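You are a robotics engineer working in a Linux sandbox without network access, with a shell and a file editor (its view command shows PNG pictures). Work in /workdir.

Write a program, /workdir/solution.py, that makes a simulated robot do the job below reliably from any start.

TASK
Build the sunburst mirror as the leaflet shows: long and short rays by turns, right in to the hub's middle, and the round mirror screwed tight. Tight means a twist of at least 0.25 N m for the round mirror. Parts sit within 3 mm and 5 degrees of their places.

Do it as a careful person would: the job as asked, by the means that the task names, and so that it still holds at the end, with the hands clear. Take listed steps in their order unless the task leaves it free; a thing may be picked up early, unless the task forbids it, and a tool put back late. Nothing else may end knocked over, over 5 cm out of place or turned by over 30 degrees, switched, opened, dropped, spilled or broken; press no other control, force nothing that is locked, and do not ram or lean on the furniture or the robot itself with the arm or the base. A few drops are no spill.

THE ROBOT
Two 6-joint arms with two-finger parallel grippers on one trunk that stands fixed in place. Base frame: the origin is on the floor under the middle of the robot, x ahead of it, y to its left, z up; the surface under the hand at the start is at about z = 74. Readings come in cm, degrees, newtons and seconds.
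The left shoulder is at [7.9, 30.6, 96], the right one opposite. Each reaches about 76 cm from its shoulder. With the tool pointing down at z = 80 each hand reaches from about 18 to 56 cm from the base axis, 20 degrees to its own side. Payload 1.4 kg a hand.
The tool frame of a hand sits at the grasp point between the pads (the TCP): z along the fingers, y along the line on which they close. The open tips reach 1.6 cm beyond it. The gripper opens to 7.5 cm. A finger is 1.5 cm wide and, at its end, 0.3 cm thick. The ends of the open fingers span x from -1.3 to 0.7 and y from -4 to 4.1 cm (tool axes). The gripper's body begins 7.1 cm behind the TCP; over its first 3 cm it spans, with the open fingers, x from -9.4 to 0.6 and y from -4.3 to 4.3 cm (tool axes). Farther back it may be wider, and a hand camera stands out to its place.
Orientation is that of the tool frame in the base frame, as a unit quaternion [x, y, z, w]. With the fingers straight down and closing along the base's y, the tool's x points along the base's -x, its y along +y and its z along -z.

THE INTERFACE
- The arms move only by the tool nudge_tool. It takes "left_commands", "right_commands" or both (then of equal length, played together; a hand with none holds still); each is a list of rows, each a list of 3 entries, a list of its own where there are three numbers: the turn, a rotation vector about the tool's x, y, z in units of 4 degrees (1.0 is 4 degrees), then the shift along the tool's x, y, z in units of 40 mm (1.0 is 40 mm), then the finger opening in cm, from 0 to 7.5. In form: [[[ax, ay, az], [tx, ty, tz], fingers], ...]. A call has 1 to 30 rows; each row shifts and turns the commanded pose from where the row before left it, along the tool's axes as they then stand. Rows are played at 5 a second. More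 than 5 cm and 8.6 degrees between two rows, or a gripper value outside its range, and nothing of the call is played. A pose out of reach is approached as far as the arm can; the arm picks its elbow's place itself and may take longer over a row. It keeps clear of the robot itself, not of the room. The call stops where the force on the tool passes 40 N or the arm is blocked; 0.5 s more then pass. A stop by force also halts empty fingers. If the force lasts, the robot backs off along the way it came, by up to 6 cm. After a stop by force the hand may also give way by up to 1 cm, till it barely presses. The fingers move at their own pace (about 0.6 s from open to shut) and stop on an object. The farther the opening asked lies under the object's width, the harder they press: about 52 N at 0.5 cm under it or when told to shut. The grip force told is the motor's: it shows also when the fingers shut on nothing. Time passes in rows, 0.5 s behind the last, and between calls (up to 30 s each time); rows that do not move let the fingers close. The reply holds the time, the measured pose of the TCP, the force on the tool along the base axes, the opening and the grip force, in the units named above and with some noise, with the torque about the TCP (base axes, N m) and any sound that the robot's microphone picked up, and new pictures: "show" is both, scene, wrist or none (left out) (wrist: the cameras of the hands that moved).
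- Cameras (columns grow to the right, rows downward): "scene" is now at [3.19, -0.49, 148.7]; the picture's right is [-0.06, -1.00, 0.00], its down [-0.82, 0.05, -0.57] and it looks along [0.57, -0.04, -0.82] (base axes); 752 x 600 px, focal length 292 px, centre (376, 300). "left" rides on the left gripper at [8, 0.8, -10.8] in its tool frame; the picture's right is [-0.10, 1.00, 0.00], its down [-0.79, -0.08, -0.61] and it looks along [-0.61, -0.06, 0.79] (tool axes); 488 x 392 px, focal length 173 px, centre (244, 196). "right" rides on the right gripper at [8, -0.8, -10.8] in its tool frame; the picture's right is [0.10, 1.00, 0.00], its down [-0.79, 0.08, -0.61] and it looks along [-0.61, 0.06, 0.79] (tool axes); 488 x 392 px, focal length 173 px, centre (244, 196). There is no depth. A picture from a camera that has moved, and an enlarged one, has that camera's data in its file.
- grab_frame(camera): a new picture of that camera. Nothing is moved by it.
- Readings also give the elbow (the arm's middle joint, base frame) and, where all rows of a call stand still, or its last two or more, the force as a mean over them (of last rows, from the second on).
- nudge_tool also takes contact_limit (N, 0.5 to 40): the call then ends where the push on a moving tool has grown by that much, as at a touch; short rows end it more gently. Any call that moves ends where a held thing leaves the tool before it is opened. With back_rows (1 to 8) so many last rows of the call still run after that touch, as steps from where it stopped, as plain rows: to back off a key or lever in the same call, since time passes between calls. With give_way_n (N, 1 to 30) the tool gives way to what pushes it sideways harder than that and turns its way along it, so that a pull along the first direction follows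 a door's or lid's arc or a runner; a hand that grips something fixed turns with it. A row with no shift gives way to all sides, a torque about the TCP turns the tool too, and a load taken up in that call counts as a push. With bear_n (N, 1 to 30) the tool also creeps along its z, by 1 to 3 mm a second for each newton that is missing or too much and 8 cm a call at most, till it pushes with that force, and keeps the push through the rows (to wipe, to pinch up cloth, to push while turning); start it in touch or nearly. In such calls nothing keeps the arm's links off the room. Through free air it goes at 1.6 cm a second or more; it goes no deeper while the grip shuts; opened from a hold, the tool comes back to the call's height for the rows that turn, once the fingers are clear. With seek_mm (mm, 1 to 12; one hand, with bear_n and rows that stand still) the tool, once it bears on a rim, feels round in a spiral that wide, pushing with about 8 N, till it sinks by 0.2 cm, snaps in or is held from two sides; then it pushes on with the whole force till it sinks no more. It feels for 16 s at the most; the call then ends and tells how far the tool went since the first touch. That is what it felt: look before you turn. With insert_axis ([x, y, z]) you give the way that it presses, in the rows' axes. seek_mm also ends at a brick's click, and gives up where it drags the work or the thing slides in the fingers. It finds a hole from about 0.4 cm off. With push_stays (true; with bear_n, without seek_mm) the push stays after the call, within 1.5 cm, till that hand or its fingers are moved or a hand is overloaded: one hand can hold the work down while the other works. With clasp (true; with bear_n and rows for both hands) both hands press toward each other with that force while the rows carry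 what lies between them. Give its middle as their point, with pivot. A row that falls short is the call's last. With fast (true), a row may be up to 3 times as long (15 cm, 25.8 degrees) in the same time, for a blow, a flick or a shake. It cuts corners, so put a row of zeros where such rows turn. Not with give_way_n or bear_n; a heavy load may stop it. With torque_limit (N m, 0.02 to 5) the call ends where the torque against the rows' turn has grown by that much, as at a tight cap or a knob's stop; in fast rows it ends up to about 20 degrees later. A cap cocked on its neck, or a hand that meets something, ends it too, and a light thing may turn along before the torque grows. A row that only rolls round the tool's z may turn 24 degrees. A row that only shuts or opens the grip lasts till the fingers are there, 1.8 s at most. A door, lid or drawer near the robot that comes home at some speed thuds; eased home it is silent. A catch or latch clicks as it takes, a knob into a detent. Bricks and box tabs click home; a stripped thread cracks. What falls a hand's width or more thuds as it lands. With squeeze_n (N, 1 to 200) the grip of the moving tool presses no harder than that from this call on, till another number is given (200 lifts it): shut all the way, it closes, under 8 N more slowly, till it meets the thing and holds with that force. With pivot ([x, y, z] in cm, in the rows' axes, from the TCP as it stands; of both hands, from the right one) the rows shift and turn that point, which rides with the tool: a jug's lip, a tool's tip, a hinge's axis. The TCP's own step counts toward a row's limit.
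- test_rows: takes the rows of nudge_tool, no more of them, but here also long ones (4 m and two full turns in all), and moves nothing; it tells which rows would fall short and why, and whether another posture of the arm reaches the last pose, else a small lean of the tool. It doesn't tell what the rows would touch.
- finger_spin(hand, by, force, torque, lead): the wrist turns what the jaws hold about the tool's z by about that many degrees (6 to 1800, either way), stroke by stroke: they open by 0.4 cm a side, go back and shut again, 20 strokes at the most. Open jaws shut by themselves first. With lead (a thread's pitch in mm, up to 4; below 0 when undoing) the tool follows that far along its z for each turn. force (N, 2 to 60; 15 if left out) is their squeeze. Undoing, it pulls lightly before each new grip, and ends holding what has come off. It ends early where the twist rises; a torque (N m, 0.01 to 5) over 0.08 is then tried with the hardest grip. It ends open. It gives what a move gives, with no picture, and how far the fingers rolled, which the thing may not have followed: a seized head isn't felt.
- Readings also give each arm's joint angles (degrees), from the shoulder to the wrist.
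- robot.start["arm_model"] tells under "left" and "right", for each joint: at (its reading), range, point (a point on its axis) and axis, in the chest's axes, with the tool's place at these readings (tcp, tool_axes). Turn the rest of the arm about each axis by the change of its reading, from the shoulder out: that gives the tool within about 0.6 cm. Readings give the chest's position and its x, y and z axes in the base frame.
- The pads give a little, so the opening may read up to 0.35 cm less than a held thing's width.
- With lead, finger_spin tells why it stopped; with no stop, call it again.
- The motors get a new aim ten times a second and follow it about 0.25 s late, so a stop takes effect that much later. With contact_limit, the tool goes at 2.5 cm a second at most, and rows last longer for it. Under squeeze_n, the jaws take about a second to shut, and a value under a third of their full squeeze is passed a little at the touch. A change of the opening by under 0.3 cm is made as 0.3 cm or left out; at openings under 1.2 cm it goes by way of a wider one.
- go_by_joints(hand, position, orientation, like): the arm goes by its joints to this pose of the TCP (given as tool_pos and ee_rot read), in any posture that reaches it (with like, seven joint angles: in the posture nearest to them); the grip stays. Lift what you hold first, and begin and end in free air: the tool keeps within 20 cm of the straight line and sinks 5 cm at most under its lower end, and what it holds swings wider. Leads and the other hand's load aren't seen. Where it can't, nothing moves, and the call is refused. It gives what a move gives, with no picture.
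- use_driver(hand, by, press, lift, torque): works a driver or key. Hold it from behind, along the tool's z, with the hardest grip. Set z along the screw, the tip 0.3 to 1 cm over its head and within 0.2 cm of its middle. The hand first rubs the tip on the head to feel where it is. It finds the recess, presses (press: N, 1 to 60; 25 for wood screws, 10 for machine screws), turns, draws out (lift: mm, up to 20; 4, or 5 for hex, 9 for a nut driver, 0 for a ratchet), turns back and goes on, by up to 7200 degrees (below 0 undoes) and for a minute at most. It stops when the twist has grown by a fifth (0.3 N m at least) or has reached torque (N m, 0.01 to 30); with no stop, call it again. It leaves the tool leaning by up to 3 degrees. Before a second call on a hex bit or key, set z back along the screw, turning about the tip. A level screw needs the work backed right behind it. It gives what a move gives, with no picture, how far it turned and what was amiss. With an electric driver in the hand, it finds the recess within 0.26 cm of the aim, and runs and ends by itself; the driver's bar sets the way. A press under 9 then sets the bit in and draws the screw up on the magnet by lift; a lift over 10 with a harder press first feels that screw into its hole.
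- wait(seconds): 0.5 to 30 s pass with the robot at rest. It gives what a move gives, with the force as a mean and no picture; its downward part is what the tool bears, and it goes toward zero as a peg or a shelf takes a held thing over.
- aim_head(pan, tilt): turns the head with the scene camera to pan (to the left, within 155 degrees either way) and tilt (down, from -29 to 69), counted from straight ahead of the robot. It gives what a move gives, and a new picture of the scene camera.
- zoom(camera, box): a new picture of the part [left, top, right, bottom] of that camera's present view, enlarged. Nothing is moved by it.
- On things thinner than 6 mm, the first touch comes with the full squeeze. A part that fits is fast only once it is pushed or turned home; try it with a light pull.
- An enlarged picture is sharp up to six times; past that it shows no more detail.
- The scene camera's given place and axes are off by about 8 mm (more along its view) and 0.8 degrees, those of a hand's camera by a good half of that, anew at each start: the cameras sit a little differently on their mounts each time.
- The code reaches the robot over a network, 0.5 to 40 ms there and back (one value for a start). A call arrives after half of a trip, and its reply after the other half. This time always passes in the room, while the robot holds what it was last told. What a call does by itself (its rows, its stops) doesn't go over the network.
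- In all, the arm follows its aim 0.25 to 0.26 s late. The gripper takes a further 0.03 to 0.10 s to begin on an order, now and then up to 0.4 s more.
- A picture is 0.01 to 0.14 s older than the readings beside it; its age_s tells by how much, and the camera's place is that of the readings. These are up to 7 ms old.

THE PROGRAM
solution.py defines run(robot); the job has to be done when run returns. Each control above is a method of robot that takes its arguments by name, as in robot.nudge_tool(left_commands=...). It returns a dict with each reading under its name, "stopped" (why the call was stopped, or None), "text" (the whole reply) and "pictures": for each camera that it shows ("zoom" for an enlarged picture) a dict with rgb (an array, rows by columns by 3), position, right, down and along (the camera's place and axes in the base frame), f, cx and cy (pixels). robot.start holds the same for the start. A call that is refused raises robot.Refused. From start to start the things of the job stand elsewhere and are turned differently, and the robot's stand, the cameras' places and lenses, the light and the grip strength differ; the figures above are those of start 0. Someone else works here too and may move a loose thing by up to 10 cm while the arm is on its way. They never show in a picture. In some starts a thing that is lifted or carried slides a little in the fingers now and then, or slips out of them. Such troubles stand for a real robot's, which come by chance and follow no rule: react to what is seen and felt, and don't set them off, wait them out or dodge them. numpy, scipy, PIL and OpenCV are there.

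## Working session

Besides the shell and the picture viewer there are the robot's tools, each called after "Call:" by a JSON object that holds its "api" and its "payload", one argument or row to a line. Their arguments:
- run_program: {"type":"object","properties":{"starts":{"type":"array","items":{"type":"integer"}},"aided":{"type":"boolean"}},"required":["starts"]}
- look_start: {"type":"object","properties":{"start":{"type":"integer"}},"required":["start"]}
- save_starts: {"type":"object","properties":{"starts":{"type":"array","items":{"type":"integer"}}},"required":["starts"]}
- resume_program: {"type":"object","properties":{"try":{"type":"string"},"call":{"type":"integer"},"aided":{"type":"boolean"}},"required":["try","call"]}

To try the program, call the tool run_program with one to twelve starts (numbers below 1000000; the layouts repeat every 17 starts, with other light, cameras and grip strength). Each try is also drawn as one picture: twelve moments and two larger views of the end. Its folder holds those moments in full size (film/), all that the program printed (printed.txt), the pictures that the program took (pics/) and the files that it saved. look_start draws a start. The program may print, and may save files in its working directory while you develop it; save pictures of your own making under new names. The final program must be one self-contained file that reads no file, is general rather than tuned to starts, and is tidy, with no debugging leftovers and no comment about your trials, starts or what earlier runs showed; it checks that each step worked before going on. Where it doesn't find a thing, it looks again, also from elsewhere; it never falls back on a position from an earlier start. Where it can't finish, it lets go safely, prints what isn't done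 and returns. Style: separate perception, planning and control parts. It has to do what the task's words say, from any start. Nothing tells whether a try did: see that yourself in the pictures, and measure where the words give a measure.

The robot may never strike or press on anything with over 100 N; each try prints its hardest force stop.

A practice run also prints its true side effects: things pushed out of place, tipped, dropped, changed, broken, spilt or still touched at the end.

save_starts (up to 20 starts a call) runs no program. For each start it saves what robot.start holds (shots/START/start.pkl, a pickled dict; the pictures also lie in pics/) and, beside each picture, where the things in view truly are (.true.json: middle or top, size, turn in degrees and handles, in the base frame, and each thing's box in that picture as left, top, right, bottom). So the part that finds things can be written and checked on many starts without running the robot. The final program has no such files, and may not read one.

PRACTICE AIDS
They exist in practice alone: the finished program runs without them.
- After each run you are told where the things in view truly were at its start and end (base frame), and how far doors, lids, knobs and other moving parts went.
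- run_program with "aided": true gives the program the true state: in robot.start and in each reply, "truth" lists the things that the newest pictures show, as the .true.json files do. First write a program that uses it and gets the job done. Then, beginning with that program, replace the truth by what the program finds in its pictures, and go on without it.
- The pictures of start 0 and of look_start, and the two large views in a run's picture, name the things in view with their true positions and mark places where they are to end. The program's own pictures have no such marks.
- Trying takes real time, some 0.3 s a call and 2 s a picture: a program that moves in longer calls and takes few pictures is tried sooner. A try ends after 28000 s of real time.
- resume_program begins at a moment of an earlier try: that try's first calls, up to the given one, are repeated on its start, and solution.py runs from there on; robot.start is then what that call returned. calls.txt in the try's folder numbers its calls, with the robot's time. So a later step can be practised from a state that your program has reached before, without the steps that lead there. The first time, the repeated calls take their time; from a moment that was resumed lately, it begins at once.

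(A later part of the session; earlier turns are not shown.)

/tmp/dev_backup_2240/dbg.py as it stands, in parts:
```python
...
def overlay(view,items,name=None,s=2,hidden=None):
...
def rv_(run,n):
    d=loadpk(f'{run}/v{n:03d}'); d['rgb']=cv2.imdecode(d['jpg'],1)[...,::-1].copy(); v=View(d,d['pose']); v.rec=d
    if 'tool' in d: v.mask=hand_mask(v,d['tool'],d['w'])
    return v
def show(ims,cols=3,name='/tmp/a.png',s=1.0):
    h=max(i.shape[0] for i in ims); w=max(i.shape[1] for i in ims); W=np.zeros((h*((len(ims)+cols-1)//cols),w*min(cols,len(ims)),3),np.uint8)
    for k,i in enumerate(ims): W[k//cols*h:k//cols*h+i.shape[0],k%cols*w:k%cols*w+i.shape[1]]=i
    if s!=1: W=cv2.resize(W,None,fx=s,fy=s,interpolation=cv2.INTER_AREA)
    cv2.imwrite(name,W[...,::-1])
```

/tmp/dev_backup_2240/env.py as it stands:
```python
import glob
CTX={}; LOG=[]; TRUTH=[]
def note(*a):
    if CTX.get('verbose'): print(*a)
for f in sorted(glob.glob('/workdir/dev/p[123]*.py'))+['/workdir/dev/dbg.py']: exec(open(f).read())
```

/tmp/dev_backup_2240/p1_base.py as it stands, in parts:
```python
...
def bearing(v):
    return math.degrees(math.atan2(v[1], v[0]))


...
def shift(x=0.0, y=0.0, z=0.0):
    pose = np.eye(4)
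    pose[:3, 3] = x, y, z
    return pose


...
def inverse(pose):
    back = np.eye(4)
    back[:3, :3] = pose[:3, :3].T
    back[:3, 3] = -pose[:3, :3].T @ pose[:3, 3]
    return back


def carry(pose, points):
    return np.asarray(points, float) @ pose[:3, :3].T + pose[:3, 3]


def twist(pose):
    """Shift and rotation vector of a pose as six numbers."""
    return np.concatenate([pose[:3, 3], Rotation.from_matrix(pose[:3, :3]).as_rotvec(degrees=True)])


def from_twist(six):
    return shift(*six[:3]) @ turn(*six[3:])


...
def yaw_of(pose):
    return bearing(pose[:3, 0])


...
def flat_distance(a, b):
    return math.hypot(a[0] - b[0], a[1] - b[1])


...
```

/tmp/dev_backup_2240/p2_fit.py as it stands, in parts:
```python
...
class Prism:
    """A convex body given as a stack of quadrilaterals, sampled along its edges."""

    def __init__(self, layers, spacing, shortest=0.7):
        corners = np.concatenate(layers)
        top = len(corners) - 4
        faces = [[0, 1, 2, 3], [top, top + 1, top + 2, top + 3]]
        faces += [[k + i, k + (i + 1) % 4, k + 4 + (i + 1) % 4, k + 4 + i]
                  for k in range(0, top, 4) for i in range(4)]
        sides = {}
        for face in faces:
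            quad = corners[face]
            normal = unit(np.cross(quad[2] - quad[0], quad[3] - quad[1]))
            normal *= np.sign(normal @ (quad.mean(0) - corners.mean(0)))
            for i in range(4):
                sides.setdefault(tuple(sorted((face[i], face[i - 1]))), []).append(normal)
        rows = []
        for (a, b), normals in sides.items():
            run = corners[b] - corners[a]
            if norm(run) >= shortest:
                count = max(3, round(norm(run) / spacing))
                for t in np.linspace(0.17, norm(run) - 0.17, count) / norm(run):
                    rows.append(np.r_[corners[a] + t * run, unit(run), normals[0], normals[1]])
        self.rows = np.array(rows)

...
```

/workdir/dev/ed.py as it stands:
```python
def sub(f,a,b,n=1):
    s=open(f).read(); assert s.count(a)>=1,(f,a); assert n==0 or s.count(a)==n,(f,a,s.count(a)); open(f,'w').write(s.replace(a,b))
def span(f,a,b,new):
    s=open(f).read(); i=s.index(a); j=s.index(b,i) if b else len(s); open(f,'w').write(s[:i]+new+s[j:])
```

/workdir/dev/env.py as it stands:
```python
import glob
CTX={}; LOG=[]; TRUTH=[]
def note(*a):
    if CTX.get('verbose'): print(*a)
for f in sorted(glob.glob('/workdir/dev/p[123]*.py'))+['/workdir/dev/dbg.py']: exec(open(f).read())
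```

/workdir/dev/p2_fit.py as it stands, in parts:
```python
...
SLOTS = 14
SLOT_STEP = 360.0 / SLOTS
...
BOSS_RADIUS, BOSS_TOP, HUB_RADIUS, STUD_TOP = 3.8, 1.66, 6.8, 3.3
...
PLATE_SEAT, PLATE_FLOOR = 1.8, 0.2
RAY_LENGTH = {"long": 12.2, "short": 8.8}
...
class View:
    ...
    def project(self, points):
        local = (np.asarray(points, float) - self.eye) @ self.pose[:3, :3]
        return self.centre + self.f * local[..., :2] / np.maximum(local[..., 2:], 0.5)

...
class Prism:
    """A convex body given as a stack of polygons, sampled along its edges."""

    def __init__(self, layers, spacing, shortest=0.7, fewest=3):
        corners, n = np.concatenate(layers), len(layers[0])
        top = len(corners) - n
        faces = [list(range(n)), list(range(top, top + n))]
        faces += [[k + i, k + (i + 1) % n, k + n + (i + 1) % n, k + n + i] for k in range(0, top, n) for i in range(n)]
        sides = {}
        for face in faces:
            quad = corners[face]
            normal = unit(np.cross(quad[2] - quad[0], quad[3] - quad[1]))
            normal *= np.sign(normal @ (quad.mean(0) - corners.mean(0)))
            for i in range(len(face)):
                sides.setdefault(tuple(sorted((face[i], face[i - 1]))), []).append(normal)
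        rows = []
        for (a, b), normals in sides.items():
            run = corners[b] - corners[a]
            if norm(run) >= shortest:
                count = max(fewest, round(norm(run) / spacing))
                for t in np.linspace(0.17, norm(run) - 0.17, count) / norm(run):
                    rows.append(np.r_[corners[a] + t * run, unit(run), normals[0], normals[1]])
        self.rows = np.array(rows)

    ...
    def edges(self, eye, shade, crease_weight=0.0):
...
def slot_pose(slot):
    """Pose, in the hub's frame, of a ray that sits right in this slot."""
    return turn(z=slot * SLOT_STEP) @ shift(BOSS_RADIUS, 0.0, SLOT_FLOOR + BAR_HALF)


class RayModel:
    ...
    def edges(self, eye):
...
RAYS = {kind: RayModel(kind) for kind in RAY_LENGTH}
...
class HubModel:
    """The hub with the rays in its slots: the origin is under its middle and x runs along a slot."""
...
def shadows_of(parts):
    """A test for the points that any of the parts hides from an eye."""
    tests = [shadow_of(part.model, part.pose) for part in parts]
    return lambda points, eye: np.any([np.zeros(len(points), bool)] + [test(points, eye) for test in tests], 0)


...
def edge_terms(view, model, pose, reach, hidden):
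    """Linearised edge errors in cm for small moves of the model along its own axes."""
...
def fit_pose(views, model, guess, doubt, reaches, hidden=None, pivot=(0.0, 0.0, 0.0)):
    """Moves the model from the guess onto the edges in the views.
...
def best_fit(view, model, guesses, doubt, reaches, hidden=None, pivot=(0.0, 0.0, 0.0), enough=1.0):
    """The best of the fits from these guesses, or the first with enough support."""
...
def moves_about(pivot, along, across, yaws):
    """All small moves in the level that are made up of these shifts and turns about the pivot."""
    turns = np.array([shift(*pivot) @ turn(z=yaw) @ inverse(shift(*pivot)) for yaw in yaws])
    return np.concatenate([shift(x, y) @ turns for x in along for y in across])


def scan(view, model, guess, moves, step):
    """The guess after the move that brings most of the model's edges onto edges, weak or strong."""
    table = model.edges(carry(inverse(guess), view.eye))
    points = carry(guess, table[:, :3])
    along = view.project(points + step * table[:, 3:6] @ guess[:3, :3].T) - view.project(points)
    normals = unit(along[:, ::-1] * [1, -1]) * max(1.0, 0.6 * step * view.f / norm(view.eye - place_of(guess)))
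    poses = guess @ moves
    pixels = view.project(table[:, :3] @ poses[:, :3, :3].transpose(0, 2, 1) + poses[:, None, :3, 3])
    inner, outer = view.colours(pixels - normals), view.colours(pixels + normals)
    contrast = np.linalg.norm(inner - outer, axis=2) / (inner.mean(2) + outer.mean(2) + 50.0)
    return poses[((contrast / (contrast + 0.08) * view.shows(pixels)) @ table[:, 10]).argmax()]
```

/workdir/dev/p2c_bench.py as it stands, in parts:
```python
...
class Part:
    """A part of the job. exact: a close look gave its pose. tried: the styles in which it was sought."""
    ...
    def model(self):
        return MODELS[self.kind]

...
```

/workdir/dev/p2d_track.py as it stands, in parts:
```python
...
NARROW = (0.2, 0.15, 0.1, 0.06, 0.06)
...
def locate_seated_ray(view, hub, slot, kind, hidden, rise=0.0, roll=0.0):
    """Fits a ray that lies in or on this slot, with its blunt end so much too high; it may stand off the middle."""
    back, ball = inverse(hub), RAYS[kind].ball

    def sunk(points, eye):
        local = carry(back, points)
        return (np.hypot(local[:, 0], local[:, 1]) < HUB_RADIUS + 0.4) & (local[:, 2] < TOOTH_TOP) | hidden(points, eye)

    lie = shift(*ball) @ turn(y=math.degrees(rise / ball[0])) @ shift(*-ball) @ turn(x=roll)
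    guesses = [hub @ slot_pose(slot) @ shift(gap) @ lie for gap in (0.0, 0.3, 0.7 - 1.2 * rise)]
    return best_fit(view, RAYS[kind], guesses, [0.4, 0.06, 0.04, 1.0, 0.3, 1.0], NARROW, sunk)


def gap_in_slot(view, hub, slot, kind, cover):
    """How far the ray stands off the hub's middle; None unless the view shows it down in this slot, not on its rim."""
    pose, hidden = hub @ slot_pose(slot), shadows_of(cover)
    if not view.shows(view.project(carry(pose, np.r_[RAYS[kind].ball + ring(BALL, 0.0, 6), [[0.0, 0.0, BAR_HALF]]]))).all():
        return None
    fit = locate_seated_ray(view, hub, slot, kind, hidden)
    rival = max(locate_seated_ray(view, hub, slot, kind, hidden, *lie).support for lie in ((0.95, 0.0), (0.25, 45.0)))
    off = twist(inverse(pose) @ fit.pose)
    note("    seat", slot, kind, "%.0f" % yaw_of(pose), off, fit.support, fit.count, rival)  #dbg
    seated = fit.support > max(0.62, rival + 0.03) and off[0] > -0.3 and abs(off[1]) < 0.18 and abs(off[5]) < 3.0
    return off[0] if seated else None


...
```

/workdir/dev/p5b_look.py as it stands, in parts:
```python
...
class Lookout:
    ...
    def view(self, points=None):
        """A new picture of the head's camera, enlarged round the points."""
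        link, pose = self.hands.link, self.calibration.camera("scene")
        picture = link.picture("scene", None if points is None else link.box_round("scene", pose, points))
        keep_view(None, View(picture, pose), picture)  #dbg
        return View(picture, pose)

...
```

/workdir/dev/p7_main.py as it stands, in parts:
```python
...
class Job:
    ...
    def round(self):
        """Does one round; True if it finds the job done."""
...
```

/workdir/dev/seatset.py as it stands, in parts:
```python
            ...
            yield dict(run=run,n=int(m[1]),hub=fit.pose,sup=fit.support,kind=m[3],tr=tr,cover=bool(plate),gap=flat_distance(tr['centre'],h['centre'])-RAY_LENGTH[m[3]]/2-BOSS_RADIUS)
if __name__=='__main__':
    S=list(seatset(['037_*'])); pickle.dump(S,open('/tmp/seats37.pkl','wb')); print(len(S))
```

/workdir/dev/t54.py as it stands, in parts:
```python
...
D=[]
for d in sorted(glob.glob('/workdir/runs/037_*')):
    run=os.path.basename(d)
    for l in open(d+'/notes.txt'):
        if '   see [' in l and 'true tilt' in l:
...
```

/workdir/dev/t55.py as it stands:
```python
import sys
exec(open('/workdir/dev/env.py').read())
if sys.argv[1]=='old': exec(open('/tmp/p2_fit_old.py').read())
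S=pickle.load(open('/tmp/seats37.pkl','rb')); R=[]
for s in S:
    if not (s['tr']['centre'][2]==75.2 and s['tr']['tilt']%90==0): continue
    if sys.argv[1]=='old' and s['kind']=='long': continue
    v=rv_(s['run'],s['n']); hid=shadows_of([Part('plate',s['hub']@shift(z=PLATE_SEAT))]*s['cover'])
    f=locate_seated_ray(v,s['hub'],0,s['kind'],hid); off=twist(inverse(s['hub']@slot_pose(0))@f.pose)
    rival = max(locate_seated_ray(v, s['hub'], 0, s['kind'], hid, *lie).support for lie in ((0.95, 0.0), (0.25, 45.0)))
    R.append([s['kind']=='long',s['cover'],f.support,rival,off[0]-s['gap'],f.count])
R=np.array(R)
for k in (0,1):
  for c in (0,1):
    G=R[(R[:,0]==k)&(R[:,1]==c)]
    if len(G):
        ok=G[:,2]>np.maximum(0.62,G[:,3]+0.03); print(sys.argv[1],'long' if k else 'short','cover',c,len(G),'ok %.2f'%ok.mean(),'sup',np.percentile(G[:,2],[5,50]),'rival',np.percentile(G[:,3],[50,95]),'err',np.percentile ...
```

```bash
cd /workdir/dev; python - <<'E'
from ed import *
s=open('/tmp/p2_fit_old.py').read()
open('p2_fit.py','w').write(s)
sub('p2_fit.py','''    """A convex body given as a stack of polygons, sampled along its edges."""

    def __init__(self, layers, spacing, shortest=0.7, fewest=3):
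        corners, n = np.concatenate(layers), len(layers[0])
        top = len(corners) - n
        faces = [list(range(n)), list(range(top, top + n))]
        faces += [[k + i, k + (i + 1) % n, k + n + (i + 1) % n, k + n + i] for k in range(0, top, n) for i in range(n)]
''','''    """A convex body given as a stack of quadrilaterals, sampled along its edges."""

    def __init__(self, layers, spacing, shortest=0.7):
        corners = np.concatenate(layers)
        top = len(corners) - 4
        faces = [[0, 1, 2, 3], [top, top + 1, top + 2, top + 3]]
        faces += [[k + i, k + (i + 1) % 4, k + 4 + (i + 1) % 4, k + 4 + i] for k in range(0, top, 4) for i in range(4)]
''')
sub('p2_fit.py',"for i in range(len(face)):\n                sides","for i in range(4):\n                sides")
sub('p2_fit.py',"count = max(fewest, round(","count = max(3, round(")
E
python seatset.py; cat > t56.py <<'E'
exec(open('/workdir/dev/env.py').read())
S=pickle.load(open('/tmp/seats37.pkl','rb')); ims=[]
for s in S:
    if not (s['tr']['centre'][2]==75.2 and s['tr']['tilt']%90==0): continue
    v=rv_(s['run'],s['n']); hid=shadows_of([Part('plate',s['hub']@shift(z=PLATE_SEAT))]*s['cover'])
    f=locate_seated_ray(v,s['hub'],0,s['kind'],hid); off=twist(inverse(s['hub']@slot_pose(0))@f.pose)
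    if abs(off[0]-s['gap'])>0.25 and f.support>0.62:
        print(s['run'],s['n'],s['kind'],s['cover'],'true %.2f got %.2f sup %.2f n %d hub %.2f'%(s['gap'],off[0],f.support,f.count,s['sup']))
        im=overlay(v,[(RAYS[s['kind']],f.pose),(HubModel(),s['hub'])],s=1); ims.append(im)
show(ims,4,s=1)
E
python t56.py
```

```text
415
037_start14 251 long False true 0.32 got -0.20 sup 0.83 n 98 hub 0.94
037_start14 283 long True true 0.00 got 0.39 sup 0.87 n 60 hub 0.89
037_start14 293 long True true 0.03 got 0.55 sup 0.96 n 95 hub 0.75
037_start7 245 long True true 0.03 got 0.71 sup 0.64 n 53 hub 0.92
037_start7 271 long True true -0.04 got 0.36 sup 0.79 n 54 hub 0.92
037_start7 292 long True true 0.57 got -0.07 sup 0.77 n 49 hub 0.84
037_start7 303 long True true -0.05 got 0.22 sup 0.97 n 71 hub 0.85
```

View /tmp/a.png

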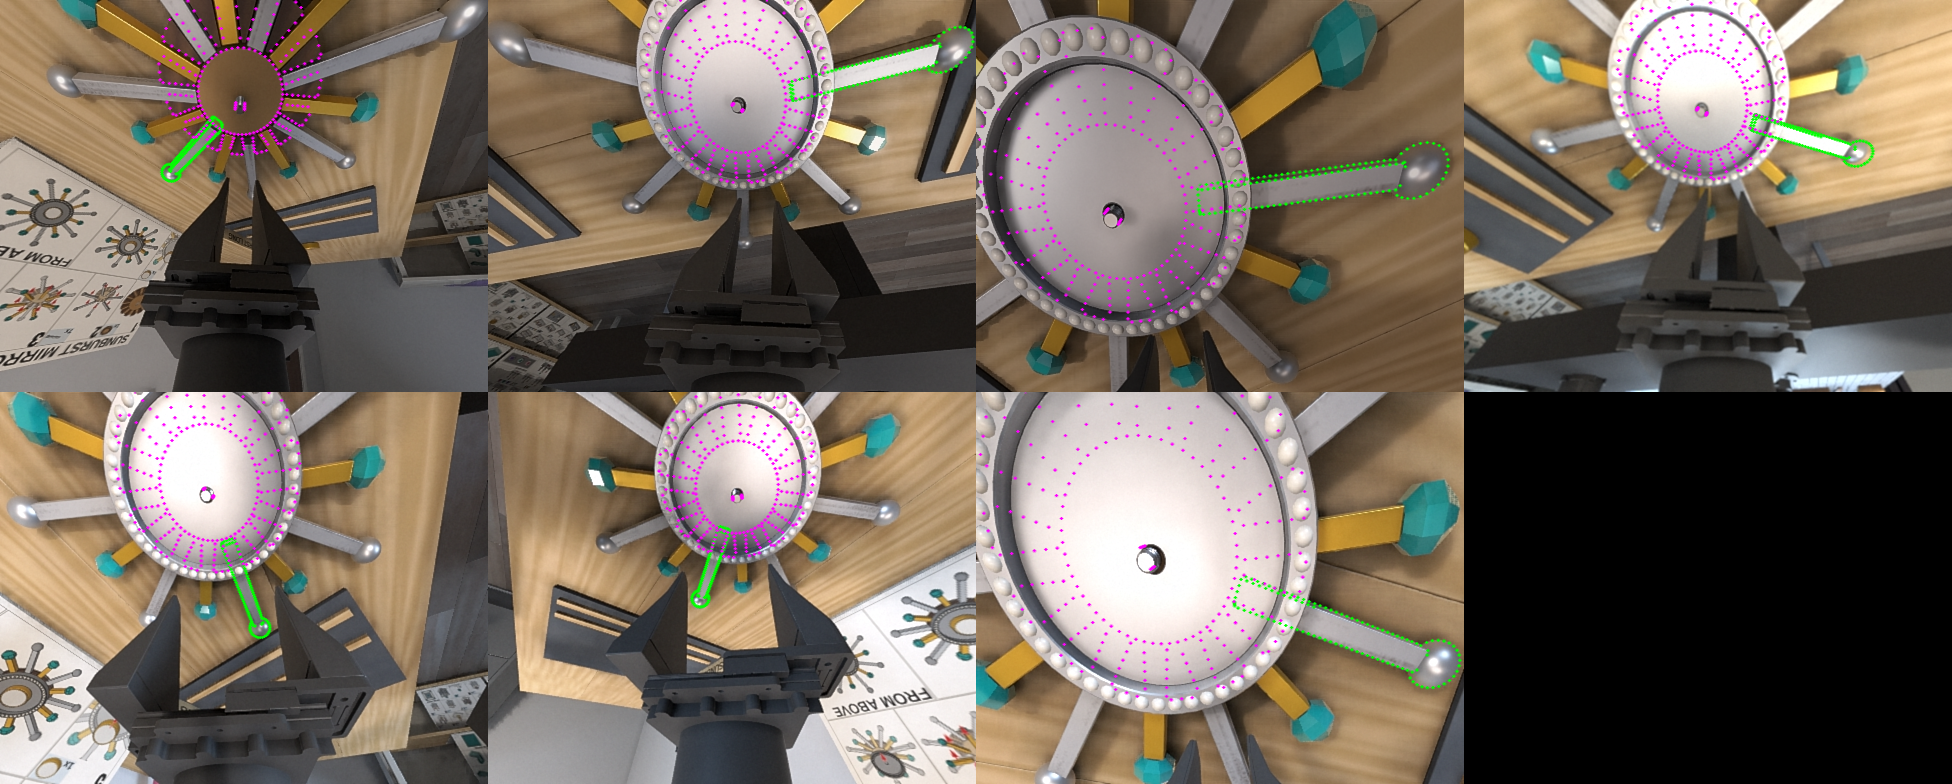

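```bash
cd /workdir/dev; cat > t57.py <<'E'
exec(open('/workdir/dev/env.py').read())
import re,os
def headset(globs):
  for g in globs:
    for d in sorted(glob.glob('/workdir/runs/'+g)):
        run=os.path.basename(d)
        for l in open(d+'/notes.txt'):
            m=re.match(r'\[\d+ \d+s v(\d+)\]   hub (under plate )?\[(.*?)\] ([\d.]+)',l)
            if not m or float(m[4])<0.6: continue
            v=rv_(run,int(m[1])); T=v.rec['truth']; h=[t for t in T if 'hub' in t['name']]
            if not h: continue
            h=h[0]; tw=np.array(m[3].split(),float); hub=from_twist(tw); filled={}; tr={}
            for t in T:
                if 'ray' in t['name'] and flat_distance(t['centre'],h['centre'])<12:
                    s=int(round((bearing(np.subtract(t['centre'],h['centre']))-yaw_of(hub))/SLOT_STEP))%SLOTS
                    filled[s]=t['name'].split()[0]; tr[s]=(flat_distance(t['centre'],h['centre'])-RAY_LENGTH[filled[s]]/2-BOSS_RADIUS,t['centre'][2]==75.2 and t['tilt']%90==0)
            plate=[t for t in T if 'plate' in t['name'] and flat_distance(t['centre'],h['centre'])<2]
            if filled: yield run,int(m[1]),v,hub,filled,tr,bool(plate)
if __name__=='__main__':
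  R=[]
  for run,n,v,hub,filled,tr,plate in headset(['035_*','036_*','037_*']):
    cover=[Part('plate',hub@shift(z=PLATE_SEAT))]*plate
    fit=fit_pose([v],HubModel(filled),hub,[.3,.3,.05,.1,.1,1],NARROW,shadows_of(cover)); hub=fit.pose; cover=[Part('plate',hub@shift(z=PLATE_SEAT))]*plate
    for s,k in filled.items():
        hid=shadows_of(cover); f=locate_seated_ray(v,hub,s,k,hid); off=twist(inverse(hub@slot_pose(s))@f.pose)
        rival = max(locate_seated_ray(v, hub, s, k, hid, *lie).support for lie in ((0.95, 0.0), (0.25, 45.0)))
        if tr[s][1]: R.append([k=='long',plate,f.support,rival,off[0]-tr[s][0],f.count])
        if not tr[s][1] or abs(off[0]-tr[s][0])>0.17 or f.support<0.62: print(run,n,s,k,plate,'yaw %.0f'%yaw_of(hub@slot_pose(s)),'true %.2f'%tr[s][0],tr[s][1],off[[0,1,5]],'%.2f %.2f'%(f.support,rival))
  R=np.array(R)
  for k in (0,1):
   for c in (0,1):
    G=R[(R[:,0]==k)&(R[:,1]==c)]
    ok=G[:,2]>np.maximum(0.62,G[:,3]+0.03); print('long' if k else 'short','cover',c,len(G),'ok %.2f'%ok.mean(),'sup',np.percentile(G[:,2],[0,5,50]),'rival',np.percentile(G[:,3],[50,95]),'err',np.percentile(G[:,4],[0,5,50,95,100]))
E
time python t57.py | tail -50
```

```text
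Traceback (most recent call last):
  File "/workdir/dev/t57.py", line 21, in <module>
    for run,n,v,hub,filled,tr,plate in headset(['035_*','036_*','037_*']):
                                       ~~~~~~~^^^^^^^^^^^^^^^^^^^^^^^^^^^
  File "/workdir/dev/t57.py", line 7, in headset
    for l in open(d+'/notes.txt'):
             ~~~~^^^^^^^^^^^^^^^^
FileNotFoundError: [Errno 2] No such file or directory: '/workdir/runs/035_start1/notes.txt'

real	0m0.333s
user	0m0.468s
sys	0m0.035s
```

```bash
cd /workdir/dev; sed -i "s/        run=os.path.basename(d)$/        run=os.path.basename(d)\n        if not os.path.exists(d+'\/notes.txt'): continue/" t57.py; time python t57.py | tail -50
```

```text
036_start6 366 7 long False yaw 171 true 0.92 True [ 0.14 -0.    0.46] 0.49 0.52
036_start6 371 7 long False yaw 171 true 0.92 True [-0.11 -0.02  0.53] 0.45 0.49
036_start6 376 2 short False yaw 42 true -0.05 True [ 0.15 -0.03  0.95] 0.93 0.64
036_start6 376 7 long False yaw 171 true 0.92 True [-0.11 -0.02  0.52] 0.45 0.51
036_start6 381 2 short False yaw 42 true -0.05 True [ 0.15 -0.03  0.98] 0.93 0.69
036_start6 381 7 long False yaw 171 true 0.92 True [-0.1  -0.01  0.48] 0.47 0.49
036_start6 386 7 long False yaw 171 true 0.92 True [ 0.53 -0.02  0.73] 0.46 0.49
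036_start6 391 7 long False yaw 171 true 0.92 True [ 0.13 -0.    0.55] 0.47 0.48
036_start6 396 7 long False yaw 171 true 0.92 True [ 0.14 -0.01  0.59] 0.46 0.49
036_start6 401 7 long False yaw 171 true 0.92 True [-0.1  -0.02  0.47] 0.47 0.50
036_start6 406 7 long False yaw 171 true 0.92 True [-0.11 -0.02  0.52] 0.44 0.49
036_start6 411 7 long False yaw 171 true 0.92 True [ 0.14 -0.01  0.62] 0.49 0.45
036_start6 416 7 long False yaw 171 true 0.92 True [-0.1  -0.01  0.44] 0.47 0.47
036_start6 421 7 long False yaw 171 true 0.92 True [ 0.53 -0.01  0.72] 0.45 0.48
036_start6 426 7 long False yaw 171 true 0.92 True [-0.1  -0.02  0.51] 0.45 0.49
036_start6 431 7 long False yaw 171 true 0.92 True [ 0.15 -0.01  0.65] 0.49 0.47
036_start6 436 2 short False yaw 42 true -0.05 True [ 0.15 -0.03  0.95] 0.93 0.68
036_start6 436 7 long False yaw 171 true 0.92 True [ 0.53 -0.02  0.74] 0.46 0.50
036_start6 441 7 long False yaw 171 true 0.92 True [-0.1  -0.02  0.47] 0.48 0.49
037_start14 125 8 long False yaw -143 true 0.06 True [ 0.08 -0.    0.05] 0.45 0.53
037_start14 125 2 long False yaw 62 true 1.10 True [0.62 0.02 0.37] 0.84 0.52
037_start14 136 8 long False yaw -143 true 0.06 True [ 0.07 -0.01  0.18] 0.46 0.53
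037_start14 136 2 long False yaw 62 true 1.10 True [0.62 0.02 0.49] 0.84 0.50
037_start14 142 8 long False yaw -143 true 0.06 True [ 0.07 -0.01  0.12] 0.46 0.55
037_start14 142 2 long False yaw 62 true 1.10 True [0.61 0.02 0.49] 0.84 0.49
037_start14 193 2 long False yaw 63 true 1.06 True [ 0.6   0.05 -0.57] 0.80 0.49
037_start14 201 2 long False yaw 63 true 1.06 True [ 0.6   0.05 -0.57] 0.79 0.49
037_start14 209 2 long False yaw 63 true 1.06 True [ 0.6   0.05 -0.57] 0.84 0.50
037_start14 217 2 long False yaw 63 true 1.06 True [ 0.6   0.05 -0.58] 0.85 0.47
037_start14 225 2 long False yaw 63 true 1.06 True [ 0.6   0.05 -0.58] 0.85 0.42
037_start14 239 2 long False yaw 63 true 1.15 True [ 0.72  0.08 -1.53] 0.85 0.47
037_start14 250 2 long False yaw 63 true 1.15 True [ 0.72  0.08 -1.62] 0.83 0.42
037_start4 118 7 long False yaw -178 true -0.30 False [ 0.16 -0.2   0.79] 0.54 0.73
037_start4 160 7 long False yaw -177 true -0.30 False [-0.06 -0.17  0.19] 0.55 0.88
037_start4 178 7 long False yaw -177 true -0.30 False [-0.11 -0.17 -0.24] 0.69 0.91
037_start4 184 7 long False yaw -177 true -0.30 False [-0.1  -0.17 -0.16] 0.60 0.92
037_start4 200 7 long False yaw -177 true -0.40 False [ 0.37 -0.18  0.49] 0.50 0.78
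037_start4 211 7 long False yaw -177 true -0.40 False [-0.13 -0.19  0.54] 0.55 0.70
037_start6 76 3 long False yaw 66 true -0.01 False [-0.09 -0.01  0.4 ] 0.58 0.60
037_start6 92 1 long False yaw 14 true -0.05 False [-0.    0.07  0.08] 0.46 0.70
037_start6 190 9 long False yaw -141 true 0.00 True [ 0.04 -0.01  0.2 ] 0.43 0.50
037_start6 209 2 short False yaw 39 true -0.02 True [ 0.16  0.01 -0.1 ] 0.95 0.67
037_start6 230 10 short False yaw -108 true 3.28 False [0.03 0.05 0.33] 0.43 0.36
037_start6 241 10 short False yaw -108 true 3.28 False [0.05 0.05 0.38] 0.47 0.34
037_start6 261 2 short False yaw 46 true 0.00 True [ 0.18  0.05 -0.66] 0.96 0.75
037_start7 291 11 long True yaw -72 true 0.57 True [ 0.35  0.05 -0.59] 1.00 0.79
short cover 0 562 ok 0.98 sup [0.73 0.79 0.9 ] rival [0.68 0.83] err [-0.27 -0.05  0.04  0.13  0.22]
short cover 1 98 ok 1.00 sup [0.64 0.71 0.88] rival [0.57 0.77] err [-0.14 -0.1   0.01  0.13  0.23]
long cover 0 550 ok 0.86 sup [0.43 0.47 0.98] rival [0.71 0.87] err [-1.07 -0.49  0.02  0.11  0.26]
long cover 1 98 ok 1.00 sup [0.69 0.72 0.99] rival [0.73 0.83] err [-0.22 -0.08 -0.01  0.09  0.16]
real	1m19.263s
user	1m19.241s
sys	0m0.100s
```

```bash
cd /workdir/dev; python - <<'E'
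exec(open('/workdir/dev/env.py').read())
show([rv_(r,n).rgb for r,n in (('036_start6',366),('037_start14',125),('037_start6',190),('037_start7',291))],2,s=1)
E
```

```text
(no output)
```

View /tmp/a.png

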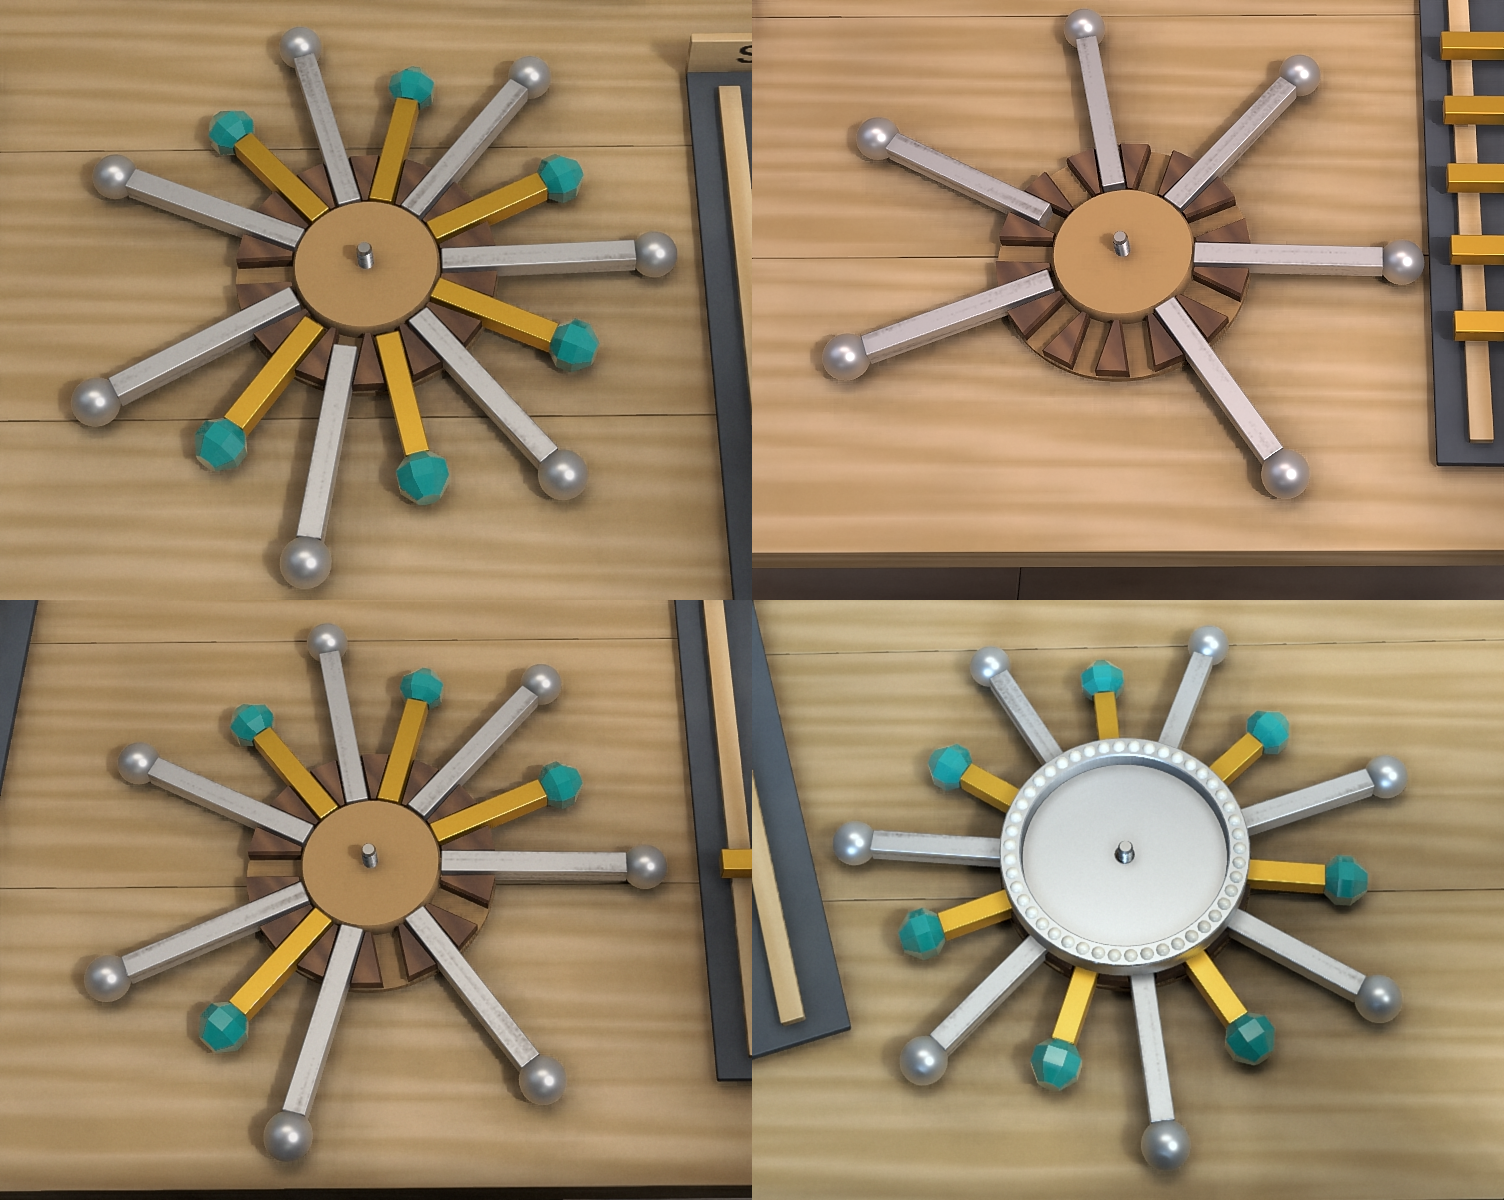

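```bash
cd /workdir/dev; python - <<'E'
exec(open('/workdir/dev/t57.py').read().split("if __name__")[0])
ims=[]
for run,n,v,hub,filled,tr,plate in headset(['036_start6','037_start14','037_start6']):
    s={('036_start6',366):7,('037_start14',125):8,('037_start6',190):9}.get((run,n))
    if s is None: continue
    f=locate_seated_ray(v,hub,s,'long',shadows_of([])); print(twist(inverse(hub@slot_pose(s))@f.pose),f.support,f.count)
    sl,err,clear,noise,w=edge_terms(v,RAYS['long'],f.pose,0.06,None); print(err[::3],clear[::3],noise[0])
    im=overlay(v,[(RAYS['long'],f.pose)],s=4); P=v.project(carry(f.pose,RAYS['long'].hull))*4; lo=np.maximum(P.min(0)-50,0).astype(int); hi=(P.max(0)+50).astype(int); ims.append(im[lo[1]:hi[1],lo[0]:hi[0]])
show(ims,3,s=0.8)
E
```

```text
[-0.12 -0.02  0.   -0.09  0.04  0.49] 0.44878957169459965 44
[ 0.05 -0.11  0.    0.04  0.04  0.03 -0.    0.07  0.1  -0.08 -0.05 -0.03  0.    0.03 -0.04  0.03  0.02 -0.01 -0.05 -0.08 -0.11 -0.11 -0.11  0.04  0.09 -0.01 -0.01 -0.03 -0.    0.04  0.04  0.07  0.1
 -0.09  0.   -0.11 -0.05 -0.08  0.06 -0.1   0.03 -0.1   0.01 -0.03] [1.   0.   1.   1.   1.   1.   1.   1.   1.   1.   1.   1.   1.   1.   1.   1.   1.   1.   1.   1.   1.   0.   0.   0.   0.   0.   1.   1.   1.   1.   1.   1.   1.   0.   0.   0.   0.   0.1  1.
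 0.   0.99 0.   0.27 0.  ] 0.021468942547263354
[ 0.07 -0.   -0.    0.21 -0.01  0.01] 0.4497257769652651 45
[ 0.06 -0.07  0.    0.02  0.02  0.02  0.07  0.1  -0.11 -0.09 -0.07 -0.04 -0.02  0.01  0.03  0.   -0.02 -0.04 -0.08 -0.11 -0.11 -0.11  0.08 -0.11 -0.03 -0.11  0.03  0.01 -0.02 -0.04 -0.06 -0.08 -0.11
 -0.11  0.07 -0.05  0.02 -0.11 -0.11 -0.1   0.02 -0.11 -0.07 -0.03 -0.11] [1.   1.   1.   1.   1.   1.   1.   1.   1.   1.   1.   1.   1.   1.   1.   1.   1.   1.   1.   0.   0.   0.   0.   0.   0.01 0.   1.   1.   1.   1.   1.   1.   1.   0.   0.   0.   0.   0.   0.
 0.52 1.   0.   0.   0.   0.  ] 0.021790369862921866
[ 0.04 -0.01 -0.    0.12 -0.02  0.21] 0.43327239488117 42
[ 0.01 -0.1   0.   -0.03 -0.03 -0.02  0.04  0.08 -0.12 -0.11 -0.08 -0.05 -0.02  0.01  0.04  0.01 -0.02 -0.05 -0.1  -0.11 -0.11 -0.11  0.05  0.02 -0.11 -0.08  0.03  0.   -0.03 -0.06 -0.08 -0.11  0.04
 -0.02 -0.11 -0.09 -0.09 -0.04 -0.1  -0.08  0.07 -0.11 -0.11 -0.05 -0.11] [1.   1.   1.   1.   1.   1.   1.   1.   0.   1.   1.   1.   1.   1.   1.   1.   1.   1.   1.   0.   0.   0.   0.   0.   0.   1.   1.   1.   1.   1.   1.   1.   0.   0.05 0.   0.34 0.48 0.46 0.35
 0.45 1.   0.   0.   0.   0.  ] 0.02211918164135769
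```

View /tmp/a.png

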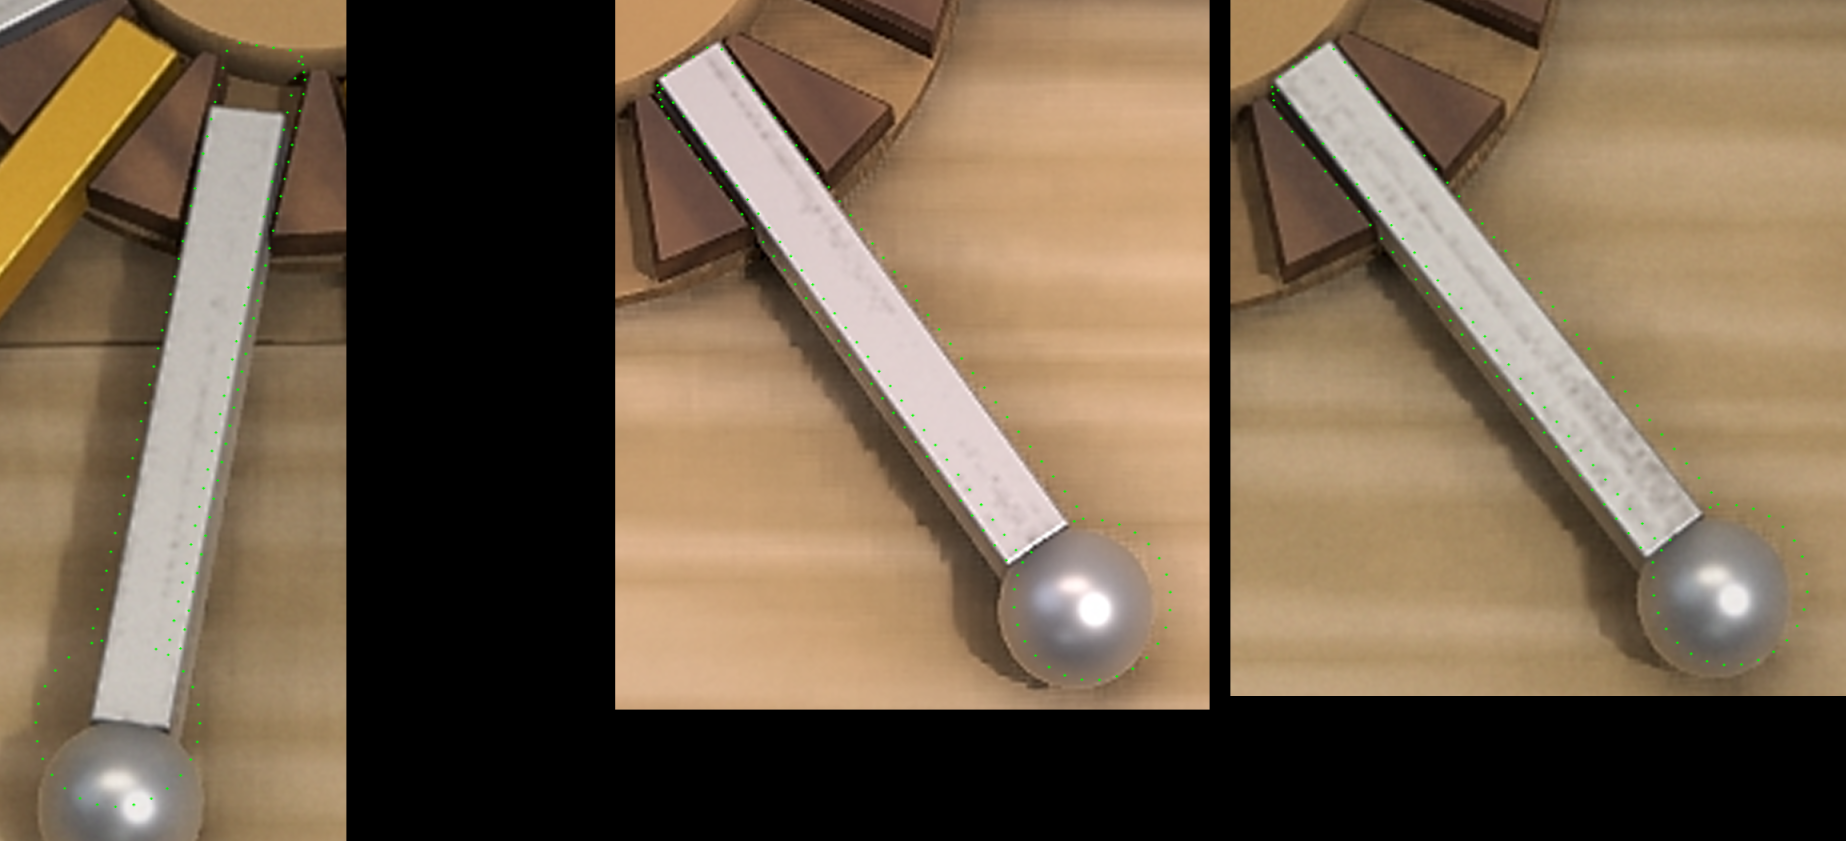

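```bash
cd /workdir/dev; python - <<'E'
from ed import *
f='p2_fit.py'
sub(f,'def scan(view, model, guess, moves, step):','def scan(view, model, guess, moves, step, hidden=None):')
sub(f,'''    table = model.edges(carry(inverse(guess), view.eye))
    points = carry(guess, table[:, :3])
    along = view.project(points + step''','''    table = model.edges(carry(inverse(guess), view.eye))
    table = table if hidden is None else table[~hidden(carry(guess, table[:, :3]), view.eye)]
    if not len(table):
        return guess
    points = carry(guess, table[:, :3])
    along = view.project(points + step''')
f='p2d_track.py'
sub(f,'''    guesses = [hub @ slot_pose(slot) @ shift(gap) @ lie for gap in (0.0, 0.3, 0.7 - 1.2 * rise)]
    return best_fit(view, RAYS[kind], guesses, [0.4, 0.06, 0.04, 1.0, 0.3, 1.0], NARROW, sunk)
''','''    home = hub @ slot_pose(slot) @ lie
    moves = moves_about((1.5, 0.0, 0.0), np.arange(-0.1 - 0.5 * rise, 1.9, 0.1), [0.0], np.linspace(-2.0, 2.0, 9))
    guesses = [scan(view, RAYS[kind], home, inverse(lie) @ moves @ lie, 0.1, sunk), home]
    return best_fit(view, RAYS[kind], guesses, [0.4, 0.06, 0.04, 1.0, 0.3, 1.0], NARROW, sunk)
''')
E
sed -i 's/fit=fit_pose(\[v\],HubModel(filled),hub,\[.3,.3,.05,.1,.1,1\],NARROW,shadows_of(cover))/fit=locate_hub(v,on_table(hub),filled,shadows_of(cover))/' t57.py
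(python t57.py > /tmp/o1 &  python t55.py new > /tmp/o2; wait); tail -30 /tmp/o1; cat /tmp/o2
```

```text
036_start6 166 3 long False yaw 68 true 0.17 False [-0.17  0.02  0.44] 0.49 0.56
036_start6 166 11 long False yaw -86 true -0.60 False [ 1.54  0.08 -2.45] 0.30 0.89
036_start6 181 3 long False yaw 69 true 0.21 False [-0.16  0.05  0.14] 0.49 0.41
036_start6 181 11 long False yaw -85 true -0.59 False [ 0.12 -0.   -0.41] 0.23 0.88
036_start6 224 3 long False yaw 70 true 0.26 False [-0.17  0.07 -1.2 ] 0.43 0.42
036_start6 224 11 long False yaw -84 true -0.69 False [ 1.74  0.06 -2.31] 0.29 0.94
036_start6 235 3 long False yaw 70 true 0.26 False [-0.17  0.08 -1.21] 0.50 0.45
036_start6 235 11 long False yaw -84 true -0.69 False [ 1.76  0.06 -2.36] 0.28 0.95
036_start6 243 11 long False yaw -85 true -0.69 False [ 1.74  0.06 -2.34] 0.26 0.92
036_start6 249 11 long False yaw -88 true -0.56 False [ 1.33  0.07 -2.01] 0.25 0.27
036_start6 260 11 long False yaw -88 true -0.56 False [ 1.23  0.06 -1.87] 0.29 0.25
036_start6 295 7 long False yaw 171 true 0.92 True [-0.11 -0.08  2.38] 0.84 0.76
036_start6 316 7 long False yaw 171 true 0.92 True [-0.12 -0.08  2.41] 0.85 0.77
036_start6 366 7 long False yaw 171 true 0.92 True [-0.13 -0.08  2.41] 0.83 0.79
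036_start6 436 7 long False yaw 171 true 0.92 True [-0.12 -0.08  2.39] 0.81 0.77
037_start4 118 7 long False yaw -178 true -0.30 False [-0.05 -0.17  0.55] 0.48 0.74
037_start4 160 7 long False yaw -177 true -0.30 False [-0.05 -0.16  0.29] 0.58 0.74
037_start4 178 7 long False yaw -177 true -0.30 False [-0.11 -0.16  0.08] 0.55 0.79
037_start4 184 7 long False yaw -177 true -0.30 False [-0.09 -0.16  0.05] 0.55 0.78
037_start4 200 7 long False yaw -177 true -0.40 False [-0.11 -0.18  0.58] 0.57 0.75
037_start4 211 7 long False yaw -177 true -0.40 False [-0.13 -0.18  0.53] 0.54 0.71
037_start6 76 3 long False yaw 66 true -0.01 False [-0.09 -0.01  0.39] 0.58 0.68
037_start6 92 1 long False yaw 14 true -0.05 False [0.01 0.07 0.08] 0.46 0.72
037_start6 230 10 short False yaw -108 true 3.28 False [0.04 0.02 1.12] 0.46 0.37
037_start6 241 10 short False yaw -108 true 3.28 False [0.05 0.02 1.34] 0.46 0.41
037_start7 291 11 long True yaw -72 true 0.57 True [ 0.35  0.06 -0.62] 1.00 0.79
short cover 0 562 ok 0.99 sup [0.73 0.8  0.92] rival [0.68 0.82] err [-0.27 -0.06  0.01  0.09  0.17]
short cover 1 98 ok 1.00 sup [0.68 0.73 0.88] rival [0.58 0.77] err [-0.15 -0.11  0.01  0.11  0.16]
long cover 0 550 ok 0.95 sup [0.72 0.8  0.99] rival [0.78 0.95] err [-1.04 -0.06  0.01  0.1   0.12]
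long cover 1 98 ok 1.00 sup [0.69 0.74 0.99] rival [0.74 0.83] err [-0.22 -0.08 -0.01  0.08  0.16]
new short cover 0 106 ok 1.00 sup [0.79 0.93] rival [0.7  0.82] err [-0.23 -0.05  0.01  0.09  0.14] bad []
new short cover 1 94 ok 1.00 sup [0.69 0.92] rival [0.55 0.64] err [-0.19 -0.12  0.01  0.12  0.16] bad []
new long cover 0 112 ok 0.95 sup [0.71 0.93] rival [0.76 0.93] err [-0.52 -0.11 -0.    0.07  0.1 ] bad [ 0.83 -0.52]
new long cover 1 93 ok 0.98 sup [0.65 0.89] rival [0.65 0.77] err [-0.64 -0.18 -0.01  0.17  0.51] bad [ 0.83  0.39  0.96  0.51  0.77 -0.64  0.97  0.26]
```

```bash
cd /workdir/dev; python - <<'E'
from ed import *
f='p2d_track.py'
span(f,'''    home = hub @ slot_pose(slot) @ lie''','''\n\ndef gap_in_slot''','''    model, home, doubt = RAYS[kind], hub @ slot_pose(slot) @ lie, [0.4, 0.06, 0.04, 1.0, 0.3, 1.0]
    gaps = np.arange(-0.1 - 0.5 * rise, 1.9, 0.1)
    moves = inverse(lie) @ moves_about((1.5, 0.0, 0.0), gaps, [0.0], np.linspace(-2.5, 2.5, 11)) @ lie
    fit = best_fit(view, model, [scan(view, model, home, moves, 0.1, sunk), home], doubt, NARROW, sunk)
    slides = moves_about((0.0, 0.0, 0.0), gaps - twist(inverse(home) @ fit.pose)[0], [0.0], [0.0])
    other = fit_pose([view], model, scan(view, model, fit.pose, slides, 0.1, sunk), doubt, NARROW, sunk)
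    return other if other.support > fit.support else fit
''')
E
(python t57.py > /tmp/o1 &  python t55.py new > /tmp/o2; wait); grep -v "False \[" /tmp/o1; grep "False \[" /tmp/o1 | awk '$(NF-1)>0.6 && $(NF-1)>$NF'; cat /tmp/o2
```

```text
037_start7 291 11 long True yaw -72 true 0.57 True [ 0.35  0.06 -0.62] 1.00 0.79
short cover 0 562 ok 0.98 sup [0.73 0.8  0.92] rival [0.71 0.83] err [-0.15 -0.06  0.01  0.09  0.17]
short cover 1 98 ok 1.00 sup [0.68 0.75 0.88] rival [0.59 0.78] err [-0.15 -0.11  0.01  0.11  0.16]
long cover 0 550 ok 0.93 sup [0.72 0.82 0.99] rival [0.83 0.96] err [-0.13 -0.06  0.01  0.1   0.12]
long cover 1 98 ok 1.00 sup [0.69 0.74 0.99] rival [0.74 0.83] err [-0.22 -0.08 -0.01  0.08  0.16]
new short cover 0 106 ok 0.99 sup [0.8  0.93] rival [0.71 0.83] err [-0.23 -0.05  0.01  0.09  0.14] bad []
new short cover 1 94 ok 1.00 sup [0.7  0.92] rival [0.56 0.65] err [-0.19 -0.12  0.01  0.12  0.16] bad []
new long cover 0 112 ok 0.92 sup [0.72 0.94] rival [0.78 0.93] err [-0.52 -0.1  -0.    0.07  0.1 ] bad [ 0.83 -0.52]
new long cover 1 93 ok 0.98 sup [0.68 0.91] rival [0.66 0.79] err [-0.62 -0.18 -0.    0.21  0.51] bad [ 0.93  0.4   0.96  0.51  0.84  0.32  0.78 -0.62]
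```

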